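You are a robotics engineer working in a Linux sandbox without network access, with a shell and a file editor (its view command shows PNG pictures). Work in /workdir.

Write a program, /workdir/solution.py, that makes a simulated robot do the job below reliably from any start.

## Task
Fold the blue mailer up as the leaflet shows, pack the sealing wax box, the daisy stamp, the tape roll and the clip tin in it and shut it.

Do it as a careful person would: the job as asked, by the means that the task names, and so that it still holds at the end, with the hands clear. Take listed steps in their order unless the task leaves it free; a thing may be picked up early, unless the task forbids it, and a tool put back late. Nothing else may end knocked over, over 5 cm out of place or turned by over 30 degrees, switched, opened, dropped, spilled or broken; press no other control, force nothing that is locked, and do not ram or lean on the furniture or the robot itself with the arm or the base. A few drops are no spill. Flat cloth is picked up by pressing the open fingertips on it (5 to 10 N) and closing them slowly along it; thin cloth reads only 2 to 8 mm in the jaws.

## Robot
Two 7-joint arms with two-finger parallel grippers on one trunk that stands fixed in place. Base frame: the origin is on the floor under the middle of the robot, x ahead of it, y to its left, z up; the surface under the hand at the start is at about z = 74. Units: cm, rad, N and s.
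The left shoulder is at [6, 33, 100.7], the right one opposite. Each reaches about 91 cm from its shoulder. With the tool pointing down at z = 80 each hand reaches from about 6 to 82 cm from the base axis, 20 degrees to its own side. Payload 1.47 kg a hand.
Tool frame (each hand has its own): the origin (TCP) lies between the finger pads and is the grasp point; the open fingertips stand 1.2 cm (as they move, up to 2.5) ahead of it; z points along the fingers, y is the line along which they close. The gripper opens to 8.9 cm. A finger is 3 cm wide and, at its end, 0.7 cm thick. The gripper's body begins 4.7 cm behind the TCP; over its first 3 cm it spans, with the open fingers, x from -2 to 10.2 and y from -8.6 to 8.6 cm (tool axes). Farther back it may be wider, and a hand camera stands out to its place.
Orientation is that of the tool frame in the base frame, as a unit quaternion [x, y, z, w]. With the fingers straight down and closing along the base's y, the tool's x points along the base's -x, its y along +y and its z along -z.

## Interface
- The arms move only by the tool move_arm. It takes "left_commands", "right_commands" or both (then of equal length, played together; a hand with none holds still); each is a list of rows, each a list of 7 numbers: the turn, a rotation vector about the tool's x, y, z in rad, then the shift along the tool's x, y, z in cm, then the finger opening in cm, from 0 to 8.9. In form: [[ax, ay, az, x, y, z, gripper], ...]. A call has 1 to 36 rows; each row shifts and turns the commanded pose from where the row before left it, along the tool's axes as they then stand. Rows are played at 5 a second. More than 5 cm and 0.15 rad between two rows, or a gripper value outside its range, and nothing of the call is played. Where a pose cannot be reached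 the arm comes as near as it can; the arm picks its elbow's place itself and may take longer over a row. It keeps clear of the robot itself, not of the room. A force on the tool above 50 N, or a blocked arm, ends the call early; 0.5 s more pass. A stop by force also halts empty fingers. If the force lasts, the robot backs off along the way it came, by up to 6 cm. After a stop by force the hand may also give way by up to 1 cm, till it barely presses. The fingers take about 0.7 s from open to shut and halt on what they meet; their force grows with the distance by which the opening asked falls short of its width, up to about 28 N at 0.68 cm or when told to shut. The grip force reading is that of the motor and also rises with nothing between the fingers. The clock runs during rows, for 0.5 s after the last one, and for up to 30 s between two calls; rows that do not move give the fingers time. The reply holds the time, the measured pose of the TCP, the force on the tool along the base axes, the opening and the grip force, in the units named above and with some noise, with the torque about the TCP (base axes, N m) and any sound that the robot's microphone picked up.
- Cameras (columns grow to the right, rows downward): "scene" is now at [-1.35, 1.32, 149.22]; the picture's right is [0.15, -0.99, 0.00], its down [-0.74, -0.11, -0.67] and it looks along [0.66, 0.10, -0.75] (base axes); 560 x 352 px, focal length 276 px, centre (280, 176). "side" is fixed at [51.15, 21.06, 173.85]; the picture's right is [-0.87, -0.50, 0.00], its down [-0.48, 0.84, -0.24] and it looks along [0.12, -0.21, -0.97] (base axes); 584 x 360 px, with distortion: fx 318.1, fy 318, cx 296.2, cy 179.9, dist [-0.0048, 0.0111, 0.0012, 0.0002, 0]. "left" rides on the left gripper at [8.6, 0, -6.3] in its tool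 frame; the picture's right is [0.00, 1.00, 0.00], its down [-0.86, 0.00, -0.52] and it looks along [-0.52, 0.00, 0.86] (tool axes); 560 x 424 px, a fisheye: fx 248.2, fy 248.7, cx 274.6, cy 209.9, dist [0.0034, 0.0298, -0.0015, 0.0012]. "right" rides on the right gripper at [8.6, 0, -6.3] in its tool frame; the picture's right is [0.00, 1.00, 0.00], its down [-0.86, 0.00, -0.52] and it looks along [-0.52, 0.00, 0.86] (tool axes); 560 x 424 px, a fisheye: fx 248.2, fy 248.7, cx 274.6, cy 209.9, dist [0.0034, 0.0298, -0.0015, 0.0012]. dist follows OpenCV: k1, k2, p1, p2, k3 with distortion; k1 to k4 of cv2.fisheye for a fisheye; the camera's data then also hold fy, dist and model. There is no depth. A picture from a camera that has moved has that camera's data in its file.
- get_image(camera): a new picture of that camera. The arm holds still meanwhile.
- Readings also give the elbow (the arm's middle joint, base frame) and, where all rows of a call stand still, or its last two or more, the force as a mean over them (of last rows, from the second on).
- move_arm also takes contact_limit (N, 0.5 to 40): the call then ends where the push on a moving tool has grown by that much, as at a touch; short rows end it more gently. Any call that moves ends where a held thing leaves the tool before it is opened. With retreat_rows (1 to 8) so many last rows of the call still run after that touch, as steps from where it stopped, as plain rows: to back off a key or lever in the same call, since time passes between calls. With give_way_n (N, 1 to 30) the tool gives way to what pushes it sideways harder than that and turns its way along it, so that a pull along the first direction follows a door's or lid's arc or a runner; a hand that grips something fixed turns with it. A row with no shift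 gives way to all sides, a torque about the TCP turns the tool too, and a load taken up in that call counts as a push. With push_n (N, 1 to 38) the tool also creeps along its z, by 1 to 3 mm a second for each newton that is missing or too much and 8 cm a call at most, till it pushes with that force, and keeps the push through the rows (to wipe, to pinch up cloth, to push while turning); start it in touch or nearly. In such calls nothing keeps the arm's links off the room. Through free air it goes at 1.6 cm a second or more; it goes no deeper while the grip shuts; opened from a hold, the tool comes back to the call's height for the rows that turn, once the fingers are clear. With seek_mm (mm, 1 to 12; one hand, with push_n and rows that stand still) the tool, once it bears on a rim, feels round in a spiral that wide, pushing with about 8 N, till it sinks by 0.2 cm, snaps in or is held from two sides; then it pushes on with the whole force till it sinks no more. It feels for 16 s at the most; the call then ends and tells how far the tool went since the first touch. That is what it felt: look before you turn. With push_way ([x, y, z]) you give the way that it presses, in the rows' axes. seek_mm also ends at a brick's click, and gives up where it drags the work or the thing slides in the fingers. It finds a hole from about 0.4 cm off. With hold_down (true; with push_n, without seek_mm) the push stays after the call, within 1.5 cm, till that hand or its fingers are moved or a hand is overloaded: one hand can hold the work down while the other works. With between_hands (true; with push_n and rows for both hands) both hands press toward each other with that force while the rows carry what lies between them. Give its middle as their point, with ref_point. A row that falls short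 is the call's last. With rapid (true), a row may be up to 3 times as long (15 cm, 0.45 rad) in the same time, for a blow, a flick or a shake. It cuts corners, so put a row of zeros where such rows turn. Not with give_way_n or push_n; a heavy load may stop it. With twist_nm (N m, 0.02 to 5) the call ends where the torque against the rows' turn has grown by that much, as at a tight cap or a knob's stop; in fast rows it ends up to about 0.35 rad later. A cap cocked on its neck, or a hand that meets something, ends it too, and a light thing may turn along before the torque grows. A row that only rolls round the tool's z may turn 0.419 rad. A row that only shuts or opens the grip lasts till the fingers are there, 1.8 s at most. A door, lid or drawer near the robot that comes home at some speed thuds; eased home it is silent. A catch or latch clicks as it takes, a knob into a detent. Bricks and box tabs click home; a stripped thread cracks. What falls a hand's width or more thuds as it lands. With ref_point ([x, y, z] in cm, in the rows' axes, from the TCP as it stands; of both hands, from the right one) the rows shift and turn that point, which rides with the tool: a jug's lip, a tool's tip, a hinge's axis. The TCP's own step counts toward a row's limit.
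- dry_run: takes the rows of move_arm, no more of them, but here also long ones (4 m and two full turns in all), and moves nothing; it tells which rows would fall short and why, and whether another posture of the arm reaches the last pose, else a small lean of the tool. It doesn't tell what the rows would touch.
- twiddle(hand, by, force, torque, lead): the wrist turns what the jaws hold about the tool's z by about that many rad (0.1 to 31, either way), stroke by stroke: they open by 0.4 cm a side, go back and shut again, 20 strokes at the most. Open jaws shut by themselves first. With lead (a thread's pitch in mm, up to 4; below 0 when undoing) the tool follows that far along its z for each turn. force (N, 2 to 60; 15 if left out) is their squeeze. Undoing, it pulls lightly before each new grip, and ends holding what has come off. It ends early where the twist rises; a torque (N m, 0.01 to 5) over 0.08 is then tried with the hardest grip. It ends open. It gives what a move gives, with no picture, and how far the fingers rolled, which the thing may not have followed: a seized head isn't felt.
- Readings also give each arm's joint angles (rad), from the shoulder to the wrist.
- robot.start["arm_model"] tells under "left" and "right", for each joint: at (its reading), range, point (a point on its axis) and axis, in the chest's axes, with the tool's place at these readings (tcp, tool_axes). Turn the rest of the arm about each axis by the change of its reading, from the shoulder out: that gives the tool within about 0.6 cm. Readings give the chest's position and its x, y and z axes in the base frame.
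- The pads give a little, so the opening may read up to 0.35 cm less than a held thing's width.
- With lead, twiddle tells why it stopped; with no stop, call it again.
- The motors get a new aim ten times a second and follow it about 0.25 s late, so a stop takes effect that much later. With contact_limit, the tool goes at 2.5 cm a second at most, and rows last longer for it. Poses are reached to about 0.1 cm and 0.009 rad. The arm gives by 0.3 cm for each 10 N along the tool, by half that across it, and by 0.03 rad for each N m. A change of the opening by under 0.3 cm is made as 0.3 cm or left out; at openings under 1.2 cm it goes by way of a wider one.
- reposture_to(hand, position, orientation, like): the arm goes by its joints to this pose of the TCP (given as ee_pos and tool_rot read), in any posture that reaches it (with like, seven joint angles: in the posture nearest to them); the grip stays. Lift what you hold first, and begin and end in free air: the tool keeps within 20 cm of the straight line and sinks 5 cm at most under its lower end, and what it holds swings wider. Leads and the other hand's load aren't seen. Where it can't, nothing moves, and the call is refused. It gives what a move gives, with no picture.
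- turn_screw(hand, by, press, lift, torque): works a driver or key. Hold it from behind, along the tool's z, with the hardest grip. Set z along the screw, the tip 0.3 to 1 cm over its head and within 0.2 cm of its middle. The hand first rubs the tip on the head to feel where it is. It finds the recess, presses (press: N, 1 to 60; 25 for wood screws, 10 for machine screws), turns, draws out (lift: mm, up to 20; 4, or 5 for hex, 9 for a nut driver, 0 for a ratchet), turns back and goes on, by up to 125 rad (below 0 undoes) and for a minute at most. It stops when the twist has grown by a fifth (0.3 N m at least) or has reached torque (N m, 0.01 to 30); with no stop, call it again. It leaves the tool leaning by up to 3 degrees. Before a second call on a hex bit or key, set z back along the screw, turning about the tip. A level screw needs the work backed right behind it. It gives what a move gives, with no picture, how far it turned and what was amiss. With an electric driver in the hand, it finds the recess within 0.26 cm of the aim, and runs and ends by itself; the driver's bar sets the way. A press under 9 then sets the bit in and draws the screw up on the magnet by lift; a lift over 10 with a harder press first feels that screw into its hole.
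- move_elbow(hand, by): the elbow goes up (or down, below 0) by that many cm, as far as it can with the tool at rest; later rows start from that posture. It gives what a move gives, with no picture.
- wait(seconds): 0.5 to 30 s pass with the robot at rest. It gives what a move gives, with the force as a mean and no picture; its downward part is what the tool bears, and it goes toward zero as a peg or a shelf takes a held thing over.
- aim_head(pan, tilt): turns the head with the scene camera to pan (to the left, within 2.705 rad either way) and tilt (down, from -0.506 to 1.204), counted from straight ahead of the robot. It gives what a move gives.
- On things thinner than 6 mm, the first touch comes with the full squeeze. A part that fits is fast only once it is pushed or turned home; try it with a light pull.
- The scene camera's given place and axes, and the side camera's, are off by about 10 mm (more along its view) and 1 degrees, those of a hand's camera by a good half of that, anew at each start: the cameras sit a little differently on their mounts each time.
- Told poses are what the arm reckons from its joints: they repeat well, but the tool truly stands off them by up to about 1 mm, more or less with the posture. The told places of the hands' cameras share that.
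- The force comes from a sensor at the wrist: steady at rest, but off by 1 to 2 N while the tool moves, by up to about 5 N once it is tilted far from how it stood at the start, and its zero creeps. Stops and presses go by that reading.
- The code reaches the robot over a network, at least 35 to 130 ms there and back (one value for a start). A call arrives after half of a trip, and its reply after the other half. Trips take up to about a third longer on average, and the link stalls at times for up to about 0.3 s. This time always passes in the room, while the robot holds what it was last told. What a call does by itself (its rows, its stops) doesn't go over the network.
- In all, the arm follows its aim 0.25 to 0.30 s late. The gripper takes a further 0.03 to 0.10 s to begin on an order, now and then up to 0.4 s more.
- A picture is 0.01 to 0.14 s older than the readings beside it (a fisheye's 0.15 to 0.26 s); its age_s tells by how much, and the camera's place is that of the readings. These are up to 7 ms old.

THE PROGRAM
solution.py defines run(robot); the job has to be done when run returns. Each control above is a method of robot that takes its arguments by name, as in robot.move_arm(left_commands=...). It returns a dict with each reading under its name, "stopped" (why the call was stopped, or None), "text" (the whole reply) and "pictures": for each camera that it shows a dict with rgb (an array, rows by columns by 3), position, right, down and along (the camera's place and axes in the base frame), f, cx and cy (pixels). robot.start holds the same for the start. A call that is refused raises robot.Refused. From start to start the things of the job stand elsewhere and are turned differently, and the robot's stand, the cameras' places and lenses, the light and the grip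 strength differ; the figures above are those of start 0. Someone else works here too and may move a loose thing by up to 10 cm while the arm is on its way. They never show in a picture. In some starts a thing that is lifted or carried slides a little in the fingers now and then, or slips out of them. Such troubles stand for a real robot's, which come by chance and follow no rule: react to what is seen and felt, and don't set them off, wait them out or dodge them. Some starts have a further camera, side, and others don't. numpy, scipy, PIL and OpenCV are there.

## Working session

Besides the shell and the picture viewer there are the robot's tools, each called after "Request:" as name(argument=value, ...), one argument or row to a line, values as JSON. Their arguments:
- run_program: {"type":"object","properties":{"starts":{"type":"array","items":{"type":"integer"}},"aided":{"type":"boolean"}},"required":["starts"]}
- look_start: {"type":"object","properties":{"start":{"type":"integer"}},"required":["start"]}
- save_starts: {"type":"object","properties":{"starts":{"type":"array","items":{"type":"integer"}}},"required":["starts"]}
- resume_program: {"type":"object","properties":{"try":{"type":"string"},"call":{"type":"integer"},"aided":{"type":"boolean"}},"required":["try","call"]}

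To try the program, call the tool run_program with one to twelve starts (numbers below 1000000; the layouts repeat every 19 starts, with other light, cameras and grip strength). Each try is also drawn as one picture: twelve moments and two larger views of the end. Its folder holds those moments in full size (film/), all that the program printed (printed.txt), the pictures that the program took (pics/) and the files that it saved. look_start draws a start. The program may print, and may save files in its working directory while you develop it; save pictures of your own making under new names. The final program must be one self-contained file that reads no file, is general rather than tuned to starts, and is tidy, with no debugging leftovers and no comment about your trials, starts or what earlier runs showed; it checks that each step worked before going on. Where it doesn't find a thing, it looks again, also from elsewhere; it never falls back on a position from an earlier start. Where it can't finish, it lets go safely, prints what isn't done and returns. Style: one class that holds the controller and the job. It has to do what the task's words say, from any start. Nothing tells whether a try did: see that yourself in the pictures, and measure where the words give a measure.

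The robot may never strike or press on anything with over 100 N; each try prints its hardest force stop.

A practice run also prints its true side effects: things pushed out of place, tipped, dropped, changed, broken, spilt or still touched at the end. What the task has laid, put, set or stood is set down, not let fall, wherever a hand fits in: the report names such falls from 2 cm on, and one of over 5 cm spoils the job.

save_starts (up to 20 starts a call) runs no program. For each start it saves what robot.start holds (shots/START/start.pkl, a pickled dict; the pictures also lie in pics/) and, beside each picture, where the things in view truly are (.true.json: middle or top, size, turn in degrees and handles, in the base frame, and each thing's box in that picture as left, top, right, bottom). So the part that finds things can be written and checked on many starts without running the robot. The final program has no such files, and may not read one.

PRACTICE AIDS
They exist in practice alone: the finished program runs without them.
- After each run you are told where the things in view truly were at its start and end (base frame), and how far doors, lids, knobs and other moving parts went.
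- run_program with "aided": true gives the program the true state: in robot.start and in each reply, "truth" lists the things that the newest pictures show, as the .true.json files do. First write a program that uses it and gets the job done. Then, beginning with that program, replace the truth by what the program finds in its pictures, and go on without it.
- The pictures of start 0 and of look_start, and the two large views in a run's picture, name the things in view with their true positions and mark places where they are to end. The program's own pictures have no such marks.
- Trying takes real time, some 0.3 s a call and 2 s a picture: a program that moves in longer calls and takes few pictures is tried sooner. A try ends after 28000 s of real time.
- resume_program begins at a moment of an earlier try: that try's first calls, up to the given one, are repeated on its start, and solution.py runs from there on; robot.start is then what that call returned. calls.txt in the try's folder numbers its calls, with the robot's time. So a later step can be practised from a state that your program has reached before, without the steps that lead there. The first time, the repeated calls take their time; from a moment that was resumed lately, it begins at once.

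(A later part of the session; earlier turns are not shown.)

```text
truly, at the end (base frame, cm): blue mailer middle [57.3, 18.7, 74.1], turned -91.0 degrees; sealing wax box middle [57.6, 14.3, 75.2], turned 180.0 degrees; blue mailer inside top [57.7, 18.7, 74.2], turned -91.0 degrees; daisy stamp middle [55.2, 18.3, 75.3], turned 0.0 degrees; tape roll middle [55.3, 23.1, 75.2], turned 74.0 degrees; clip tin middle [59.9, 21.0, 75.2], turned 93.0 degrees; blue mailer right wall top middle [57.2, 9.9, 79.8], turned to 88.7 degrees (shut 90.0, open 0.0); blue mailer left wall top middle [57.3, 27.6, 79.8], turned to 87.8 degrees (shut 90.0, open 0.0); blue mailer left front ear middle [54.2, 27.6, 76.8], turned to 89.5 degrees (shut 90.0, open 0.0); blue mailer right front ear middle [54.0, 9.9, 76.8], turned to 89.5 degrees (shut 90.0, open 0.0); blue mailer left lid wing middle [57.3, 26.9, 77.5], turned to 92.9 degrees (shut 90.0, open 0.0); blue mailer right lid wing middle [57.1, 10.6, 77.5], turned to 93.3 degrees (shut 90.0, open 0.0); blue mailer right outer wall middle [57.2, 9.6, 77.0], turned to 89.6 degrees (shut 90.0, open 0.0); blue mailer left outer wall middle [57.3, 27.8, 77.0], turned to 89.6 degrees (shut 90.0, open 0.0); blue mailer right inner wall middle [57.2, 10.1, 77.0], turned to 91.5 degrees (shut 90.0, open 0.0); blue mailer left inner wall middle [57.3, 27.4, 77.0], turned to 92.2 degrees (shut 90.0, open 0.0)
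truly, parts that move: blue mailer front wall turns from 90 (shut) to 0 (open) degrees: 0 at the start, 0 to 161 on the way, 89.4 at the end; blue mailer left front ear turns from 90 (shut) to 0 (open) degrees: -0 at the start, -71.4 to 164.4 on the way, 89.5 at the end; blue mailer right front ear turns from 90 (shut) to 0 (open) degrees: -0 at the start, -71.4 to 160.1 on the way, 89.5 at the end; blue mailer left outer wall turns from 90 (shut) to 0 (open) degrees: -0 at the start, -0 to 90.4 on the way, 89.6 at the end; blue mailer left wall top turns from 90 (shut) to 0 (open) degrees: 0 at the start, 0 to 102.7 on the way, 87.8 at the end; blue mailer right outer wall turns from 90 (shut) to 0 (open) degrees: -0 at the start, -0 to 90.4 on the way, 89.6 at the end; blue mailer left inner wall turns from 90 (shut) to 0 (open) degrees: 0 at the start, -0.1 to 98.4 on the way, 92.2 at the end; blue mailer right wall top turns from 90 (shut) to 0 (open) degrees: 0 at the start, 0 to 102.3 on the way, 88.7 at the end
The mailer is folded, packed and shut.

start 133: the program ran to its end; ended at 735 s after 368 calls; force stops 0; side effects: none; picture: runs/073_start133/film.png
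truly, at the start (base frame, cm): blue mailer middle [58.6, 23.9, 74.1], turned -88.0 degrees; sealing wax box middle [76.2, -18.1, 75.4], turned -88.0 degrees; blue mailer inside top [59.0, 23.9, 74.2], turned -88.0 degrees; daisy stamp middle [67.2, -8.5, 75.5], turned 179.0 degrees; tape roll middle [75.1, -7.7, 75.4], turned -174.0 degrees; clip tin middle [68.3, -19.5, 75.4], turned -159.0 degrees; blue mailer front wall middle [50.1, 23.5, 74.1], turned to 0.0 degrees (shut 90.0, open 0.0); blue mailer right front ear middle [50.8, 12.2, 74.1], turned to -0.0 degrees (shut 90.0, open 0.0); blue mailer right outer wall middle [59.1, 11.9, 74.1], turned to -0.0 degrees (shut 90.0, open 0.0); blue mailer right wall top middle [59.2, 8.8, 74.1], turned to 0.0 degrees (shut 90.0, open 0.0); blue mailer left front ear middle [49.8, 34.8, 74.1], turned to -0.0 degrees (shut 90.0, open 0.0); blue mailer right inner wall middle [59.3, 5.8, 74.1], turned to 0.0 degrees (shut 90.0, open 0.0); blue mailer left outer wall middle [58.0, 35.8, 74.1], turned to -0.0 degrees (shut 90.0, open 0.0); blue mailer back wall middle [67.0, 24.2, 74.1], turned to -0.0 degrees (shut 90.0, open 0.0); blue mailer right back ear middle [67.3, 12.9, 74.1], turned to 0.0 degrees (shut 90.0, open 0.0); blue mailer left wall top middle [57.9, 38.9, 74.1], turned to 0.0 degrees (shut 90.0, open 0.0)
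truly, at the end (base frame, cm): blue mailer middle [56.8, 15.0, 74.1], turned -90.0 degrees; sealing wax box middle [57.5, 10.4, 75.2], turned -178.0 degrees; blue mailer inside top [57.2, 15.0, 74.2], turned -90.0 degrees; daisy stamp middle [54.9, 14.5, 75.3], turned -178.0 degrees; tape roll middle [54.7, 19.3, 75.2], turned -178.0 degrees; clip tin middle [59.4, 17.1, 75.2], turned -156.0 degrees; blue mailer left wall top middle [56.8, 23.9, 79.8], turned to 88.4 degrees (shut 90.0, open 0.0); blue mailer right wall top middle [56.9, 6.1, 79.8], turned to 88.2 degrees (shut 90.0, open 0.0); blue mailer left lid wing middle [56.8, 23.1, 77.5], turned to 94.2 degrees (shut 90.0, open 0.0); blue mailer right lid wing middle [56.8, 6.9, 77.5], turned to 93.9 degrees (shut 90.0, open 0.0); blue mailer right front ear middle [53.7, 6.1, 76.8], turned to 89.5 degrees (shut 90.0, open 0.0); blue mailer left front ear middle [53.7, 23.9, 76.8], turned to 89.5 degrees (shut 90.0, open 0.0); blue mailer left outer wall middle [56.8, 24.1, 77.0], turned to 89.6 degrees (shut 90.0, open 0.0); blue mailer right outer wall middle [56.9, 5.9, 77.0], turned to 89.6 degrees (shut 90.0, open 0.0); blue mailer left inner wall middle [56.8, 23.6, 77.0], turned to 91.5 degrees (shut 90.0, open 0.0); blue mailer right inner wall middle [56.9, 6.4, 77.0], turned to 91.9 degrees (shut 90.0, open 0.0)
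truly, parts that move: blue mailer front wall turns from 90 (shut) to 0 (open) degrees: 0 at the start, 0 to 158.9 on the way, 89.5 at the end; blue mailer right front ear turns from 90 (shut) to 0 (open) degrees: -0 at the start, -64.1 to 161.2 on the way, 89.5 at the end; blue mailer right outer wall turns from 90 (shut) to 0 (open) degrees: -0 at the start, -0 to 90.4 on the way, 89.6 at the end; blue mailer right wall top turns from 90 (shut) to 0 (open) degrees: 0 at the start, 0 to 102.5 on the way, 88.2 at the end; blue mailer left front ear turns from 90 (shut) to 0 (open) degrees: -0 at the start, -64.1 to 165.4 on the way, 89.5 at the end; blue mailer right inner wall turns from 90 (shut) to 0 (open) degrees: 0 at the start, 0 to 105.8 on the way, 91.9 at the end; blue mailer left outer wall turns from 90 (shut) to 0 (open) degrees: -0 at the start, -0 to 90.2 on the way, 89.6 at the end; blue mailer back wall turns from 90 (shut) to 0 (open) degrees: -0 at the start, -0 to 157.9 on the way, 90.7 at the end
The mailer is folded, packed and shut.

start 134: the program ran to its end; ended at 703 s after 370 calls; force stops 0; side effects: none; picture: runs/073_start134/film.png
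truly, at the start (base frame, cm): blue mailer middle [59.1, 21.2, 74.1], turned -69.0 degrees; sealing wax box middle [68.5, -18.8, 75.4], turned -77.0 degrees; blue mailer inside top [59.5, 21.4, 74.2], turned -69.0 degrees; daisy stamp middle [57.8, -11.2, 75.5], turned -170.0 degrees; tape roll middle [65.4, -8.8, 75.4], turned -163.0 degrees; clip tin middle [61.1, -21.7, 75.4], turned -148.0 degrees; blue mailer front wall middle [51.3, 18.2, 74.1], turned to 0.0 degrees (shut 90.0, open 0.0); blue mailer right front ear middle [55.4, 7.7, 74.1], turned to -0.0 degrees (shut 90.0, open 0.0); blue mailer left front ear middle [47.3, 28.8, 74.1], turned to -0.0 degrees (shut 90.0, open 0.0); gift tray middle [63.4, -15.7, 74.6], turned -163.0 degrees; blue mailer right outer wall middle [63.4, 10.1, 74.1], turned to -0.0 degrees (shut 90.0, open 0.0); blue mailer left outer wall middle [54.8, 32.4, 74.1], turned to -0.0 degrees (shut 90.0, open 0.0); blue mailer right wall top middle [64.5, 7.2, 74.1], turned to 0.0 degrees (shut 90.0, open 0.0); blue mailer left wall top middle [53.7, 35.3, 74.1], turned to 0.0 degrees (shut 90.0, open 0.0); blue mailer right inner wall middle [65.6, 4.4, 74.1], turned to 0.0 degrees (shut 90.0, open 0.0); blue mailer left inner wall middle [52.6, 38.1, 74.1], turned to 0.0 degrees (shut 90.0, open 0.0)
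truly, at the end (base frame, cm): blue mailer middle [57.2, 14.8, 74.1], turned -91.0 degrees; sealing wax box middle [57.5, 10.2, 75.2], turned 1.0 degrees; blue mailer inside top [57.6, 14.8, 74.2], turned -91.0 degrees; daisy stamp middle [55.1, 14.2, 75.3], turned -179.0 degrees; tape roll middle [54.9, 19.1, 75.2], turned -163.0 degrees; clip tin middle [59.9, 17.1, 75.2], turned -148.0 degrees; blue mailer right wall top middle [57.1, 5.9, 79.8], turned to 89.1 degrees (shut 90.0, open 0.0); blue mailer left wall top middle [57.2, 23.7, 79.8], turned to 88.2 degrees (shut 90.0, open 0.0); blue mailer right front ear middle [53.9, 5.9, 76.8], turned to 89.5 degrees (shut 90.0, open 0.0); blue mailer right lid wing middle [57.0, 6.7, 77.5], turned to 95.6 degrees (shut 90.0, open 0.0); blue mailer left front ear middle [54.1, 23.7, 76.8], turned to 89.5 degrees (shut 90.0, open 0.0); blue mailer left lid wing middle [57.2, 22.9, 77.5], turned to 94.0 degrees (shut 90.0, open 0.0); blue mailer right outer wall middle [57.1, 5.7, 77.0], turned to 89.6 degrees (shut 90.0, open 0.0); blue mailer left outer wall middle [57.2, 23.9, 77.0], turned to 89.5 degrees (shut 90.0, open 0.0); blue mailer right inner wall middle [57.1, 6.2, 77.0], turned to 91.1 degrees (shut 90.0, open 0.0); blue mailer left inner wall middle [57.2, 23.4, 77.0], turned to 91.4 degrees (shut 90.0, open 0.0)
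truly, parts that move: blue mailer front wall turns from 90 (shut) to 0 (open) degrees: 0 at the start, 0 to 159.5 on the way, 89.4 at the end; blue mailer right front ear turns from 90 (shut) to 0 (open) degrees: -0 at the start, -65.9 to 162.1 on the way, 89.5 at the end; blue mailer left front ear turns from 90 (shut) to 0 (open) degrees: -0 at the start, -65.9 to 167.2 on the way, 89.5 at the end; blue mailer right outer wall turns from 90 (shut) to 0 (open) degrees: -0 at the start, -0 to 90.5 on the way, 89.6 at the end; blue mailer left outer wall turns from 90 (shut) to 0 (open) degrees: -0 at the start, -0 to 90.4 on the way, 89.5 at the end; blue mailer right wall top turns from 90 (shut) to 0 (open) degrees: 0 at the start, 0 to 102.8 on the way, 89.1 at the end; blue mailer left wall top turns from 90 (shut) to 0 (open) degrees: 0 at the start, 0 to 102.7 on the way, 88.2 at the end; blue mailer right inner wall turns from 90 (shut) to 0 (open) degrees: 0 at the start, 0 to 103.6 on the way, 91.1 at the end
The mailer is folded, packed and shut.

start 135: the program ran to its end; ended at 714 s after 361 calls; force stops 0; side effects: none; picture: runs/073_start135/film.png
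truly, at the start (base frame, cm): blue mailer middle [61.6, 19.2, 74.1], turned -74.0 degrees; sealing wax box middle [58.6, -16.4, 75.4], turned 164.0 degrees; blue mailer inside top [62.0, 19.3, 74.2], turned -74.0 degrees; daisy stamp middle [70.6, -10.8, 75.5], turned 71.0 degrees; tape roll middle [68.9, -18.6, 75.4], turned 78.0 degrees; clip tin middle [59.9, -8.5, 75.4], turned 93.0 degrees; gift tray middle [63.9, -13.4, 74.6], turned 78.0 degrees; blue mailer left front ear middle [50.5, 27.8, 74.1], turned to -0.0 degrees (shut 90.0, open 0.0); blue mailer front wall middle [53.5, 16.9, 74.1], turned to 0.0 degrees (shut 90.0, open 0.0); blue mailer left outer wall middle [58.2, 30.7, 74.1], turned to -0.0 degrees (shut 90.0, open 0.0); blue mailer left wall top middle [57.4, 33.7, 74.1], turned to 0.0 degrees (shut 90.0, open 0.0); blue mailer left inner wall middle [56.5, 36.6, 74.1], turned to 0.0 degrees (shut 90.0, open 0.0); blue mailer right front ear middle [56.8, 6.1, 74.1], turned to -0.0 degrees (shut 90.0, open 0.0); blue mailer right inner wall middle [66.6, 1.9, 74.1], turned to 0.0 degrees (shut 90.0, open 0.0); blue mailer left back ear middle [66.4, 32.4, 74.1], turned to 0.0 degrees (shut 90.0, open 0.0); blue mailer right outer wall middle [64.9, 7.7, 74.1], turned to -0.0 degrees (shut 90.0, open 0.0)
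truly, at the end (base frame, cm): blue mailer middle [56.9, 14.8, 74.1], turned -90.0 degrees; sealing wax box middle [57.2, 10.2, 75.2], turned -179.0 degrees; blue mailer inside top [57.3, 14.8, 74.2], turned -90.0 degrees; daisy stamp middle [54.7, 14.1, 75.3], turned 1.0 degrees; tape roll middle [54.7, 18.8, 75.2], turned 76.0 degrees; clip tin middle [59.4, 17.0, 75.2], turned 93.0 degrees; blue mailer right wall top middle [56.9, 5.9, 79.8], turned to 88.8 degrees (shut 90.0, open 0.0); blue mailer left wall top middle [56.9, 23.7, 79.8], turned to 88.0 degrees (shut 90.0, open 0.0); blue mailer right lid wing middle [56.9, 6.6, 77.5], turned to 92.8 degrees (shut 90.0, open 0.0); blue mailer right front ear middle [53.8, 5.9, 76.8], turned to 89.5 degrees (shut 90.0, open 0.0); blue mailer left lid wing middle [56.8, 22.9, 77.5], turned to 93.9 degrees (shut 90.0, open 0.0); blue mailer left front ear middle [53.7, 23.6, 76.8], turned to 89.5 degrees (shut 90.0, open 0.0); blue mailer right outer wall middle [56.9, 5.7, 77.0], turned to 89.5 degrees (shut 90.0, open 0.0); blue mailer left outer wall middle [56.9, 23.9, 77.0], turned to 89.6 degrees (shut 90.0, open 0.0); blue mailer right inner wall middle [56.9, 6.2, 77.0], turned to 90.7 degrees (shut 90.0, open 0.0); blue mailer left inner wall middle [56.9, 23.4, 77.0], turned to 92.1 degrees (shut 90.0, open 0.0)
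truly, parts that move: blue mailer left front ear turns from 90 (shut) to 0 (open) degrees: -0 at the start, -67.7 to 165.5 on the way, 89.5 at the end; blue mailer front wall turns from 90 (shut) to 0 (open) degrees: 0 at the start, 0 to 160.1 on the way, 89.5 at the end; blue mailer left outer wall turns from 90 (shut) to 0 (open) degrees: -0 at the start, -0 to 89.6 on the way, 89.6 at the end; blue mailer left wall top turns from 90 (shut) to 0 (open) degrees: 0 at the start, 0 to 100.3 on the way, 88 at the end; blue mailer left inner wall turns from 90 (shut) to 0 (open) degrees: 0 at the start, 0 to 99.7 on the way, 92.1 at the end; blue mailer right front ear turns from 90 (shut) to 0 (open) degrees: -0 at the start, -67.7 to 162.1 on the way, 89.5 at the end; blue mailer right inner wall turns from 90 (shut) to 0 (open) degrees: 0 at the start, 0 to 103.3 on the way, 90.7 at the end; blue mailer left back ear turns from 90 (shut) to 0 (open) degrees: 0 at the start, -30.5 to 159.5 on the way, 89.5 at the end
The mailer is folded, packed and shut.
```

```bash
cd /workdir; tail -32 runs/073_start129/calls.txt | cut -c1-260; grep -n "def pin\b" -A22 d_steps.py; grep -n "def overhang" -A70 d_steps.py
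```

```text
76 156.3 s move_arm
77 159.1 s move_arm
78 165.3 s move_arm
79 170.9 s wait
80 174.6 s move_arm
81 176.3 s move_arm
82 180.3 s reposture_to
83 184.3 s reposture_to
84 185.3 s wait
85 185.4 s get_image
86 185.6 s get_image
87 185.7 s get_image
88 187.6 s reposture_to
89 189.4 s move_arm
90 191.4 s move_arm
91 192.7 s move_arm
92 195.8 s reposture_to
93 202.8 s move_arm
94 208.4 s wait
95 211.6 s move_arm
96 213.8 s reposture_to
97 214.9 s wait
98 215.0 s get_image
99 215.1 s get_image
100 218.3 s move_arm
101 219.4 s wait
102 219.5 s get_image
103 219.6 s get_image
104 223.1 s move_arm
105 231.3 s move_arm
106 232.7 s move_arm
107 238.3 s move_arm
56:        def pin(u, z):
57-            return self.touch((u, 3, z), lean(180, 20, 0))
58-
59-        def hook(u, z, v=-6):
60-            return self.touch((u, v, z), self.frontal(32), AHEAD)
61-
62-        def lift(a):
63-            return self.touch((5.6 - 15 * cos(a), -6, 15 * sin(a)), self.frontal(np.interp(a, (0, 90), (32, 52))), (1, 0, 0.3))
64-
65-        unpin = [pin(9.7, 2), pin(9.7, 10), pin(4.2, 18)]
66-        arc = [lift(a) for a in (*np.linspace(-5, 95, 15), *[95] * 8, *np.linspace(95, 20, 8))]
67-        arc += [hook(-16, 3), hook(-16, 14, -13.5)]
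68-        self.ready(LEFT, [pin(9.2, 9), *unpin])
69-        self.ready(RIGHT, [hook(-15, 8), hook(-14, -1.8), *arc])
70-        self.move_both({LEFT: [pin(9.2, 0.8)], RIGHT: [hook(-14, -1.8)]})
71-        self.move_both({LEFT: [pin(9.2, -0.5)] * 2, RIGHT: [hook(-9.8, -1.8)] * 2}, step=1.5)
72-        self.move(RIGHT, arc)
73-        self.move(LEFT, unpin)
74-        self.rest(LEFT, RIGHT)
75-
76-    def behind(self, angle, radius=None, v=None):
77-        """The right fingertips against the outside of the back wall or lid, which stand at `angle`."""
78-        if radius is None:
--
88:        def pin(a, off):
89-            place = (5.6 - 7.1 * cos(a) + off * sin(a), -5, 7.1 * sin(a) + off * cos(a))
90-            return self.touch(place, lean(0, 52 - a, -90), (-sin(a), 0, -cos(a)))
91-
92-        down = [pin(a, 0.3) for a in np.linspace(raised, 3, 9)] + [pin(0, 0), shifted(pin(0, -0.4), (-0.3, 0, 0))]
93-        beside, away = self.behind(28, 12, -19), self.behind(50, 8, -20)
94-        over = [self.behind(a) for a in np.linspace(28, 169, 29)]
95-        back = [self.behind(a, 5, v) for a, v in zip(np.linspace(155, 70, 8), np.linspace(-5.6, -7, 8))] + [away]
96-        self.ready(LEFT, [pin(raised, 12), pin(raised, 2), *down, pin(0, 12)])
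97-        self.ready(RIGHT, [shifted(beside, (-8, -6, 16)), beside, *over, *back, shifted(away, (-8, -6, 14))])
98-        self.move_both({LEFT: [pin(raised, 2)], RIGHT: [shifted(beside, (0, 0, 6))]})
99-        self.move(LEFT, down)
100-        self.move(RIGHT, [beside, over[0]], step=2.5)
101-        self.move(RIGHT, over[1:])
102-        self.call('wait', seconds=5)
103-        self.move(RIGHT, back)
104-        self.move_both({LEFT: [pin(0, 1.5), pin(0, 12)], RIGHT: [shifted(away, (0, 0, 2)), shifted(away, (-8, -6, 14))]})
105-        self.angles.update({'back': 89, 'lid': -10, 'left back ear': -27, 'right back ear': -27})
106-        self.rest(LEFT, RIGHT)
107-
108:    def pin(self, u, z, tilt=0):
109-        """The left fingertips over the floor, pointing `tilt` toward the back wall."""
110-        return self.touch((u, 4.5 + 0.3 * max(u, 0), z), lean(-90, 20, 90) + (tilt, 0, 0))
111-
112-    def pin_floor(self, u=0, tilt=0):
113-        """The left hand, which is on or just above the floor, takes a fresh stand and presses it on to the table."""
114-        lift = self.here(LEFT, (0, 0, max(0, self.pin(u, 0.7)[0][2] - self.pose[LEFT][0][2])))
115-        self.move(LEFT, [lift, self.pin(u, 0.8, tilt), self.pin(u, 0.1, tilt)] + [self.pin(u - 0.5, -0.8, tilt)] * 2, step=0.6)
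116-
117-    def drag_to_edge(self):
118-        """Drags the box by the pinning finger and one on the right side wall, so that this overhangs the table more."""
119-        def fingers():
120-            return {LEFT: self.pin(0, -0.4), RIGHT: self.touch((2, -13.5, -0.6), lean(30, 25, 20))}
121-
122-        origin, heading = self.origin, self.heading
123-        paths = self.drag(fingers, self.edge + 2.9, origin[1], min(heading, -6.5))
124-        self.set_frame(origin, heading)
125-        above, leave = ([raised(paths[RIGHT][i], z) for z in heights] for i, heights in ((0, (14, 1.4)), (-1, (2, 14))))
126-        self.ready(RIGHT, above + paths[RIGHT] + leave)
127-        self.move(RIGHT, above)
128-        self.move_both(paths, step=0.4)
129-        self.move_both({LEFT: [raised(paths[LEFT][-1], 1.4)], RIGHT: leave})
130-        self.rest(RIGHT)
190:    def overhang(self, s):
191-        """How far the side wall s sticks out over the table's edge where it is hooked."""
192-        return self.edge - (self.origin + self.frame @ (-5.55, 13 * s, 0))[0]
193-
194-    def jaw(self, s, u, out, z, gap, roll=0, tilt=25, finger=1):
195-        """The tip of the outer (1) or inner (-1) finger `out` cm outside the crease of the side wall s."""
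196-        attitude = attitude_of(turn('y', -tilt) @ turn('x', -s * roll) @ FLIP)
197-        return self.at((u, s * (9.08 + out), z), attitude, gap, (0, -finger * s * gap / 2, 0))
198-
199-    def palm(self, s, z, gap):
200-        """The fingers astride the side wall s, leaning so far that the palm reaches its top."""
201-        return self.jaw(s, 2.6, gap / 2 - 0.24, z, gap, tilt=45)
202-
203-    def rolling(self, s):
204-        """The path on which the inner finger curls the inner wall over while the outer one backs the wall."""
205-        return [self.jaw(s, -1.4, -1.6, 9, 4.5, 40, finger=-1), self.jaw(s, -0.2, 0.45, 5.3, 4.5, 40),
206-                self.jaw(s, -0.2, 0.45, 5, 4.5, 18), self.jaw(s, -0.2, 0.4, 4.2, 4), self.jaw(s, -0.2, 0.35, 3, 2.9),
207-                self.jaw(s, -0.2, 0.35, 2.2, 2.7)]
208-
209-    def ready_for_side(self, s, start):
210-        self.ready(HAND[s], start + self.rolling(s) + [self.palm(s, 1.4, 0.6), *self.leave_side(s)])
211-
212-    def raise_right_side(self):
213-        """Hooks the right side wall where it overhangs the table and stands it up."""
214-        def hook(a, u=-4.4, radius=4.0):
215-            attitude = attitude_of(turn('y', -35) @ turn('x', np.interp(a, (10, 75), (0, 48))) @ FLIP)
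216-            return self.at((u, -9.08 - radius * cos(a) - 0.5 * sin(max(a, 0)), radius * sin(a)), attitude, 0, (1.5, 0, 0))
217-
218-        under = [self.at((-7.5, -17, 9), lean(0, 35), 0, (1.5, 0, 0)), hook(10, -7.5, 6), hook(-28, -7, 4.6)]
219-        up = [hook(a, np.interp(a, (70, 86), (-4.4, -3.8))) for a in np.linspace(-20, 86, 14)]
220-        behind = [self.jaw(-1, -3, 0.6, 6, 0, 48, 32), self.jaw(-1, -1.8, 0.5, 9.3, 0, 44)]
221-        self.ready_for_side(-1, under + up + behind)
222-        self.move(RIGHT, under)
223-        if self.move(RIGHT, [hook(-28, -4.4, 4.6)], step=0.7, contact_limit=6)['stopped']:
224-            raise Unfinished('the finger did not get under the side wall')
225-        self.move(RIGHT, up)
226-        self.move(RIGHT, behind, step=1.0)
227-
228-    def raise_left_side(self):
229-        """The right hand tips the box by its wall; the left finger gets under the far wing and stands it up."""
230-        def finger(out, z):
231-            return self.jaw(1, -1.4, out, z, 0, 40)
232-
233-        def tipped(angle):
234-            place, attitude, gap = hold
235-            edge, roll = self.origin + self.frame @ (0, -9.2, 0), self.frame @ turn('x', angle) @ self.frame.T
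236-            return edge + roll @ (place - edge), attitude_of(roll @ tool_axes(attitude)), gap
237-
238-        hold = self.here(RIGHT)
239-        up = [finger(r * cos(a), r * sin(a)) for a, r in zip(np.linspace(24, 91, 12), np.linspace(10.3, 9.3, 12))]
240-        self.ready_for_side(1, [finger(13.5, 9), finger(13.5, 1.4), finger(9.9, 1.4)] + up)
241-        self.move_both({LEFT: [finger(13.5, 1.4)], RIGHT: [tipped(10)]}, step=2, swing=0.04)
242-        self.move(LEFT, [finger(9.9, 1.4)], step=1.0)
243-        self.move_both({LEFT: [finger(9.7, 3.2), up[0]], RIGHT: [tipped(9), tipped(0)]}, step=1.0, swing=0.04)
244-        self.move(LEFT, up)
245-
246-    def roll_over(self, s):
247-        """Rolls the inner wall over the ears and presses its tabs into their slots until they click.
248-
249-        The finger that pins the floor lets up before each press, so that the wall can settle flat between the jaws."""
250-        hand, clicks = HAND[s], self.clicks
251-        self.move(hand, self.rolling(s), step=0.8)
252-        self.move(hand, [self.jaw(s, -0.2, 0.3, z, gap) for z, gap in ((2.45, 2.2), (2.7, 1.75), (3, 1.3), (3, 1.3))])
253-        for depth in (1.4, 1.1, 0.9):
254-            self.move(hand, [self.palm(s, 2.9, 1.3)] * 2 + [self.palm(s, 2.9, 0.6)] * 4, step=1.0)
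255-            if hand == RIGHT:
256-                self.pin_floor()
257-            self.move(hand, [self.palm(s, depth, 0.6)] * 3, step=0.3)
258-            self.move(hand, [self.palm(s, depth, 1.3)] * 4 + [self.palm(s, 2.9, 1.3)])
259-            if self.clicks > clicks:
260-                held = [f'{hand} {name}' for name in ('wall', 'wall top', 'inner wall', 'front ear', 'back ear')]
```

View /workdir/runs/073_start129/film.png

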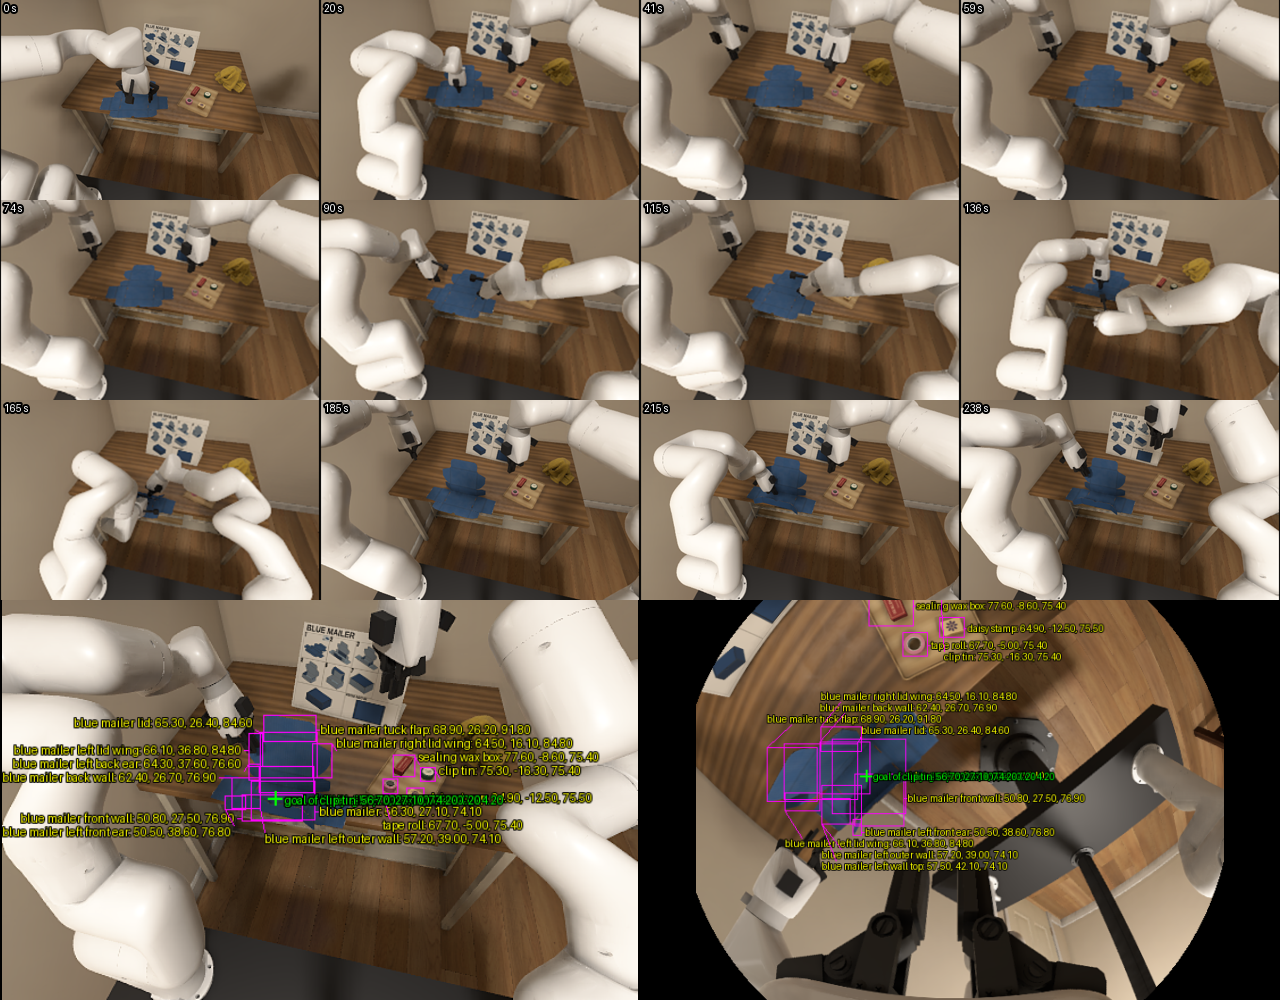

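```bash
cd /workdir && sed -n 1,54p d_steps.py; sed -n 131,189p d_steps.py; grep -a "REFUSED" runs/*/log.txt | cut -c1-260 | tail -30; grep -a "fold_ear\|^table" runs/062_start110/log.txt | cut -c1-200
```

```text
    # ---- Folding

    def feel_table(self):
        """Finds the table's height by touching the blank, and its front edge by running a finger against it."""
        above = self.at((0, 0, 7), lean(0, 0, 0))
        self.move(LEFT, [above])
        if not self.move(LEFT, [self.here(LEFT, (0, 0, -12))], step=0.34, contact_limit=4)['stopped']:
            raise Unfinished('the table was not felt')
        self.table = self.reading['left_ee_pos'][2] - fingertip(0) - 0.18
        self.set_frame(self.origin, self.heading)
        self.move(LEFT, [above])
        self.rest(LEFT)
        start = np.array([self.origin[0] - 20, self.origin[1] - 28, self.table - 1.5 + fingertip(0)])
        path = [(start + shift, lean(0, 0, 90), 0) for shift in ((0, 0, 15), (0, 0, 0), (17, 0, 0))]
        self.ready(RIGHT, path + path[:1])
        self.move(RIGHT, path[1:2], step=2.5)
        if not self.move(RIGHT, path[2:], step=0.5, contact_limit=4)['stopped']:
            raise Unfinished("the table's edge was not felt")
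        self.edge = self.reading['right_ee_pos'][0] + 1.1
        self.move(RIGHT, [self.here(RIGHT, (-2, 0, 0)), self.here(RIGHT, (-2, 0, 18))])

    def drag(self, fingers, x, y, heading):
        """Plans the paths on which pressed fingers take the mailer to a new place; they slip, so they go further."""
        start = np.array([*self.origin[:2], self.heading])
        way = ((x, y, heading) - start) * 1.22
        count, stages = int(max(np.linalg.norm(way[:2]) / 0.8, abs(way[2]) / 3)) + 3, []
        for t in np.arange(count + 1) / count:
            self.set_frame((start + way * t)[:2], start[2] + way[2] * t)
            stages.append(fingers())
        return {hand: [stage[hand] for stage in stages] for hand in (LEFT, RIGHT)}

    def slide(self, x, y, heading):
        """Drags the blank over the table with a fingertip on each of its side wings."""
        def fingers(z=-0.3):
            leans = {1: lean(-60, 12, -90), -1: lean(70, 35, 90)}
            return {HAND[s]: self.touch((0, 14 * s, z), self.frame.T @ a - (0, 0, self.heading)) for s, a in leans.items()}

        paths = self.drag(fingers, x, y, heading)
        above = {hand: [raised(path[0], 14), raised(path[0], 1.1)] for hand, path in paths.items()}
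        onward = {hand: path + [raised(path[-1], 1.8), raised(path[-1], 12)] for hand, path in paths.items()}
        for hand in paths:
            self.ready(hand, above[hand] + onward[hand])
        self.move_both(above)
        self.move_both({hand: path[:1] for hand, path in paths.items()}, step=0.4)
        self.move_both(onward)
        self.rest(LEFT, RIGHT)

    def frontal(self, tilt):
        """An attitude `tilt` toward the lid that keeps the right wrist away from the left shoulder."""
        azimuth = np.interp(self.origin[1], (20, 31), (22, 38))
        return lean(azimuth, np.degrees(np.arctan2(sin(tilt), cos(tilt) * cos(azimuth))))

    def crease_back(self):
        self.locate()
        self.pin_floor()
        self.locate()

    def before(self, angle):
        """The right fingertips against the outside of the front wall, which stands at `angle`."""
        attitude = self.frontal(np.interp(angle, (120, 160), (33, 19)))
        return self.touch((-5.6 - 4.4 * cos(angle), -4.5, 4.4 * sin(angle)), attitude, AHEAD)

    def fold_front(self):
        """Hooks the front wall where it overhangs the table and folds it over."""
        def free(u, v, z):
            return self.touch((u, v, z), self.frontal(33), AHEAD)

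        under = [free(-15, -7.5, 8), free(-14, -6, -1.8), free(-9.9, -6, -1.8)]
        over = [self.before(a) for a in (*np.linspace(-20, 125, 16), *np.linspace(130, 168, 10))]
        back = [self.before(a) for a in np.linspace(150, 70, 7)] + [free(-11, -5.5, 5), free(-11, -9.5, 12)]
        self.ready(RIGHT, under + over + back)
        self.move(RIGHT, under + over)
        self.call('wait', seconds=5)
        self.move(RIGHT, back)
        self.angles.update({'front': 87, 'left front ear': -35, 'right front ear': -35})
        self.rest(RIGHT)

    def fold_ear(self, s, wall):
        """Folds the ear of the front or back wall on side s (1 left, -1 right) into the box."""
        hand, name, t = HAND[s], f'{HAND[s]} {wall} ear', 1 if wall == 'back' else -1

        def push(angle, off=0, up=0, out=0):
            u = np.interp(angle, (90, 150), (7.8, 6.9)) * t
            place, way = on_panel({wall: 86.5 + 2.5 * s, name: angle}, name, u, (12.24 + out) * s)
            attitude = lean(s * np.interp(angle, (0, 50), (-110, -85)), 49, 10 * s) if t > 0 else lean(-62 * s, 26, 0)
            return self.touch(place - off * way + (0, 0, up), attitude, way)

        near = [push(-38, 2, 10, 5), push(-38, 2, 4, 2)] if t > 0 else [push(-38, 2, 12)]
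        over = [push(-38, 1.5)] + [push(a) for a in np.linspace(-35, 158, 17)]
        back = [push(a) for a in np.linspace(150, 70, 6)] + [push(65, 1, 3, 3), push(65, 1, 16, 3)]
        self.ready(hand, near + over + back)
        self.move(hand, near + over)
        self.call('wait', seconds=3)
        self.move(hand, back)
        self.angles[name] = 88
        self.rest(hand)

    def square_walls(self):
        """Nudges the back wall (by way of the lid) and the front wall upright, which lowers their ears."""
        def lid(u, z):
            return self.touch((u, -4.5, z), lean(75, 50, 0), (-1, 0, 0))

        free = self.touch((-11, -9.5, 12), self.frontal(33), AHEAD)
        for near, push in (([lid(16, 27), lid(16, 17.5)], [lid(11, 18.5), lid(5.4, 18.5)]),
                           ([free, self.before(58), self.before(75)], [self.before(85), self.before(92)])):
            self.ready(RIGHT, near + push + near[::-1])
            self.move(RIGHT, near)
            self.move(RIGHT, push, step=np.linalg.norm(push[1][0] - push[0][0]) / 5)
            self.move(RIGHT, near[::-1])
            self.rest(RIGHT)
        self.angles['lid'] = 0

runs/054_start5/log.txt:REFUSED reposture_to it found no way there; nothing moved
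runs/054_start5/log.txt:REFUSED reposture_to it found no way there; nothing moved
runs/054_start5/log.txt:REFUSED reposture_to it found no way there; nothing moved
runs/054_start5/log.txt:REFUSED reposture_to it found no way there; nothing moved
runs/054_start5/log.txt:REFUSED reposture_to it found no way there; nothing moved
runs/054_start5/log.txt:REFUSED reposture_to it found no way there; nothing moved
runs/056_start34/log.txt:REFUSED reposture_to it found no way there; nothing moved
runs/056_start34/log.txt:REFUSED reposture_to it found no way there; nothing moved
runs/056_start34/log.txt:REFUSED reposture_to it found no way there; nothing moved
runs/056_start34/log.txt:REFUSED reposture_to it found no way there; nothing moved
runs/056_start34/log.txt:REFUSED reposture_to it found no way there; nothing moved
runs/056_start34/log.txt:REFUSED reposture_to it found no way there; nothing moved
runs/056_start34/log.txt:REFUSED reposture_to it found no way there; nothing moved
runs/056_start34/log.txt:REFUSED reposture_to it found no way there; nothing moved
runs/056_start37/log.txt:REFUSED reposture_to it found no way there; nothing moved
runs/056_start37/log.txt:REFUSED reposture_to it found no way there; nothing moved
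runs/056_start37/log.txt:REFUSED reposture_to it found no way there; nothing moved
runs/056_start37/log.txt:REFUSED reposture_to it found no way there; nothing moved
runs/056_start37/log.txt:REFUSED reposture_to it found no way there; nothing moved
runs/056_start37/log.txt:REFUSED reposture_to it found no way there; nothing moved
runs/056_start37/log.txt:REFUSED reposture_to it found no way there; nothing moved
runs/056_start37/log.txt:REFUSED reposture_to it found no way there; nothing moved
runs/058_start34/log.txt:REFUSED reposture_to it found no way there; nothing moved
runs/058_start34/log.txt:REFUSED reposture_to it found no way there; nothing moved
runs/058_start34/log.txt:REFUSED reposture_to it found no way there; nothing moved
runs/058_start34/log.txt:REFUSED reposture_to it found no way there; nothing moved
runs/058_start34/log.txt:REFUSED reposture_to it found no way there; nothing moved
runs/058_start34/log.txt:REFUSED reposture_to it found no way there; nothing moved
runs/058_start34/log.txt:REFUSED reposture_to it found no way there; nothing moved
runs/058_start34/log.txt:REFUSED reposture_to it found no way there; nothing moved
table 74.01413601349978 edge 52.78 lane 26.952820233279063
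#107 fold_ear ready r [0.5 1.3 -0.7 0.5 1.6 1.5 0.4] off 0.1 cost [0.0 0.0 1.2 0.0 0.5 0.0 0.0 0.3 0.4] 
#108 fold_ear: R[2.8 -5.9 1.4] F[0.0 -0.3 -0.3] |  
#110 fold_ear: R[2.0 -13.1 18.5] F[0.7 -0.6 -0.7] |  
#115 fold_ear ready r [0.9 0.4 0.0 2.0 0.0 0.4 1.0] off 0.0 cost [0.0 0.0 0.0 0.0 0.0 0.0 0.0 0.2 0.2] 
#116 fold_ear: R[-2.8 -6.3 1.7] F[0.6 -0.4 0.0] |  
#118 fold_ear: R[-2.0 -12.9 18.4] F[0.1 -0.3 -0.2] |  
#159 fold_ear ready l [-0.3 1.1 0.1 0.7 0.6 1.8 -0.1] off 0.0 cost [0.0 0.0 0.6 0.0 0.0 0.0 0.0 0.2 0.2] 
#160 fold_ear: L[2.7 5.8 1.3] F[-0.5 0.1 0.1] |  
#162 fold_ear: L[1.8 13.0 18.0] F[-0.1 -0.0 0.3] |  
#167 fold_ear ready l [-0.2 -0.4 0.2 2.7 0.7 0.8 -0.5] off 0.0 cost [0.0 0.2 0.0 0.0 0.0 0.0 0.0 0.2 0.2] 
#168 fold_ear: L[-2.7 6.2 1.6] F[0.6 0.3 0.7] |  
#170 fold_ear: L[-1.7 12.7 17.9] F[-0.1 0.1 -0.4] |  
```

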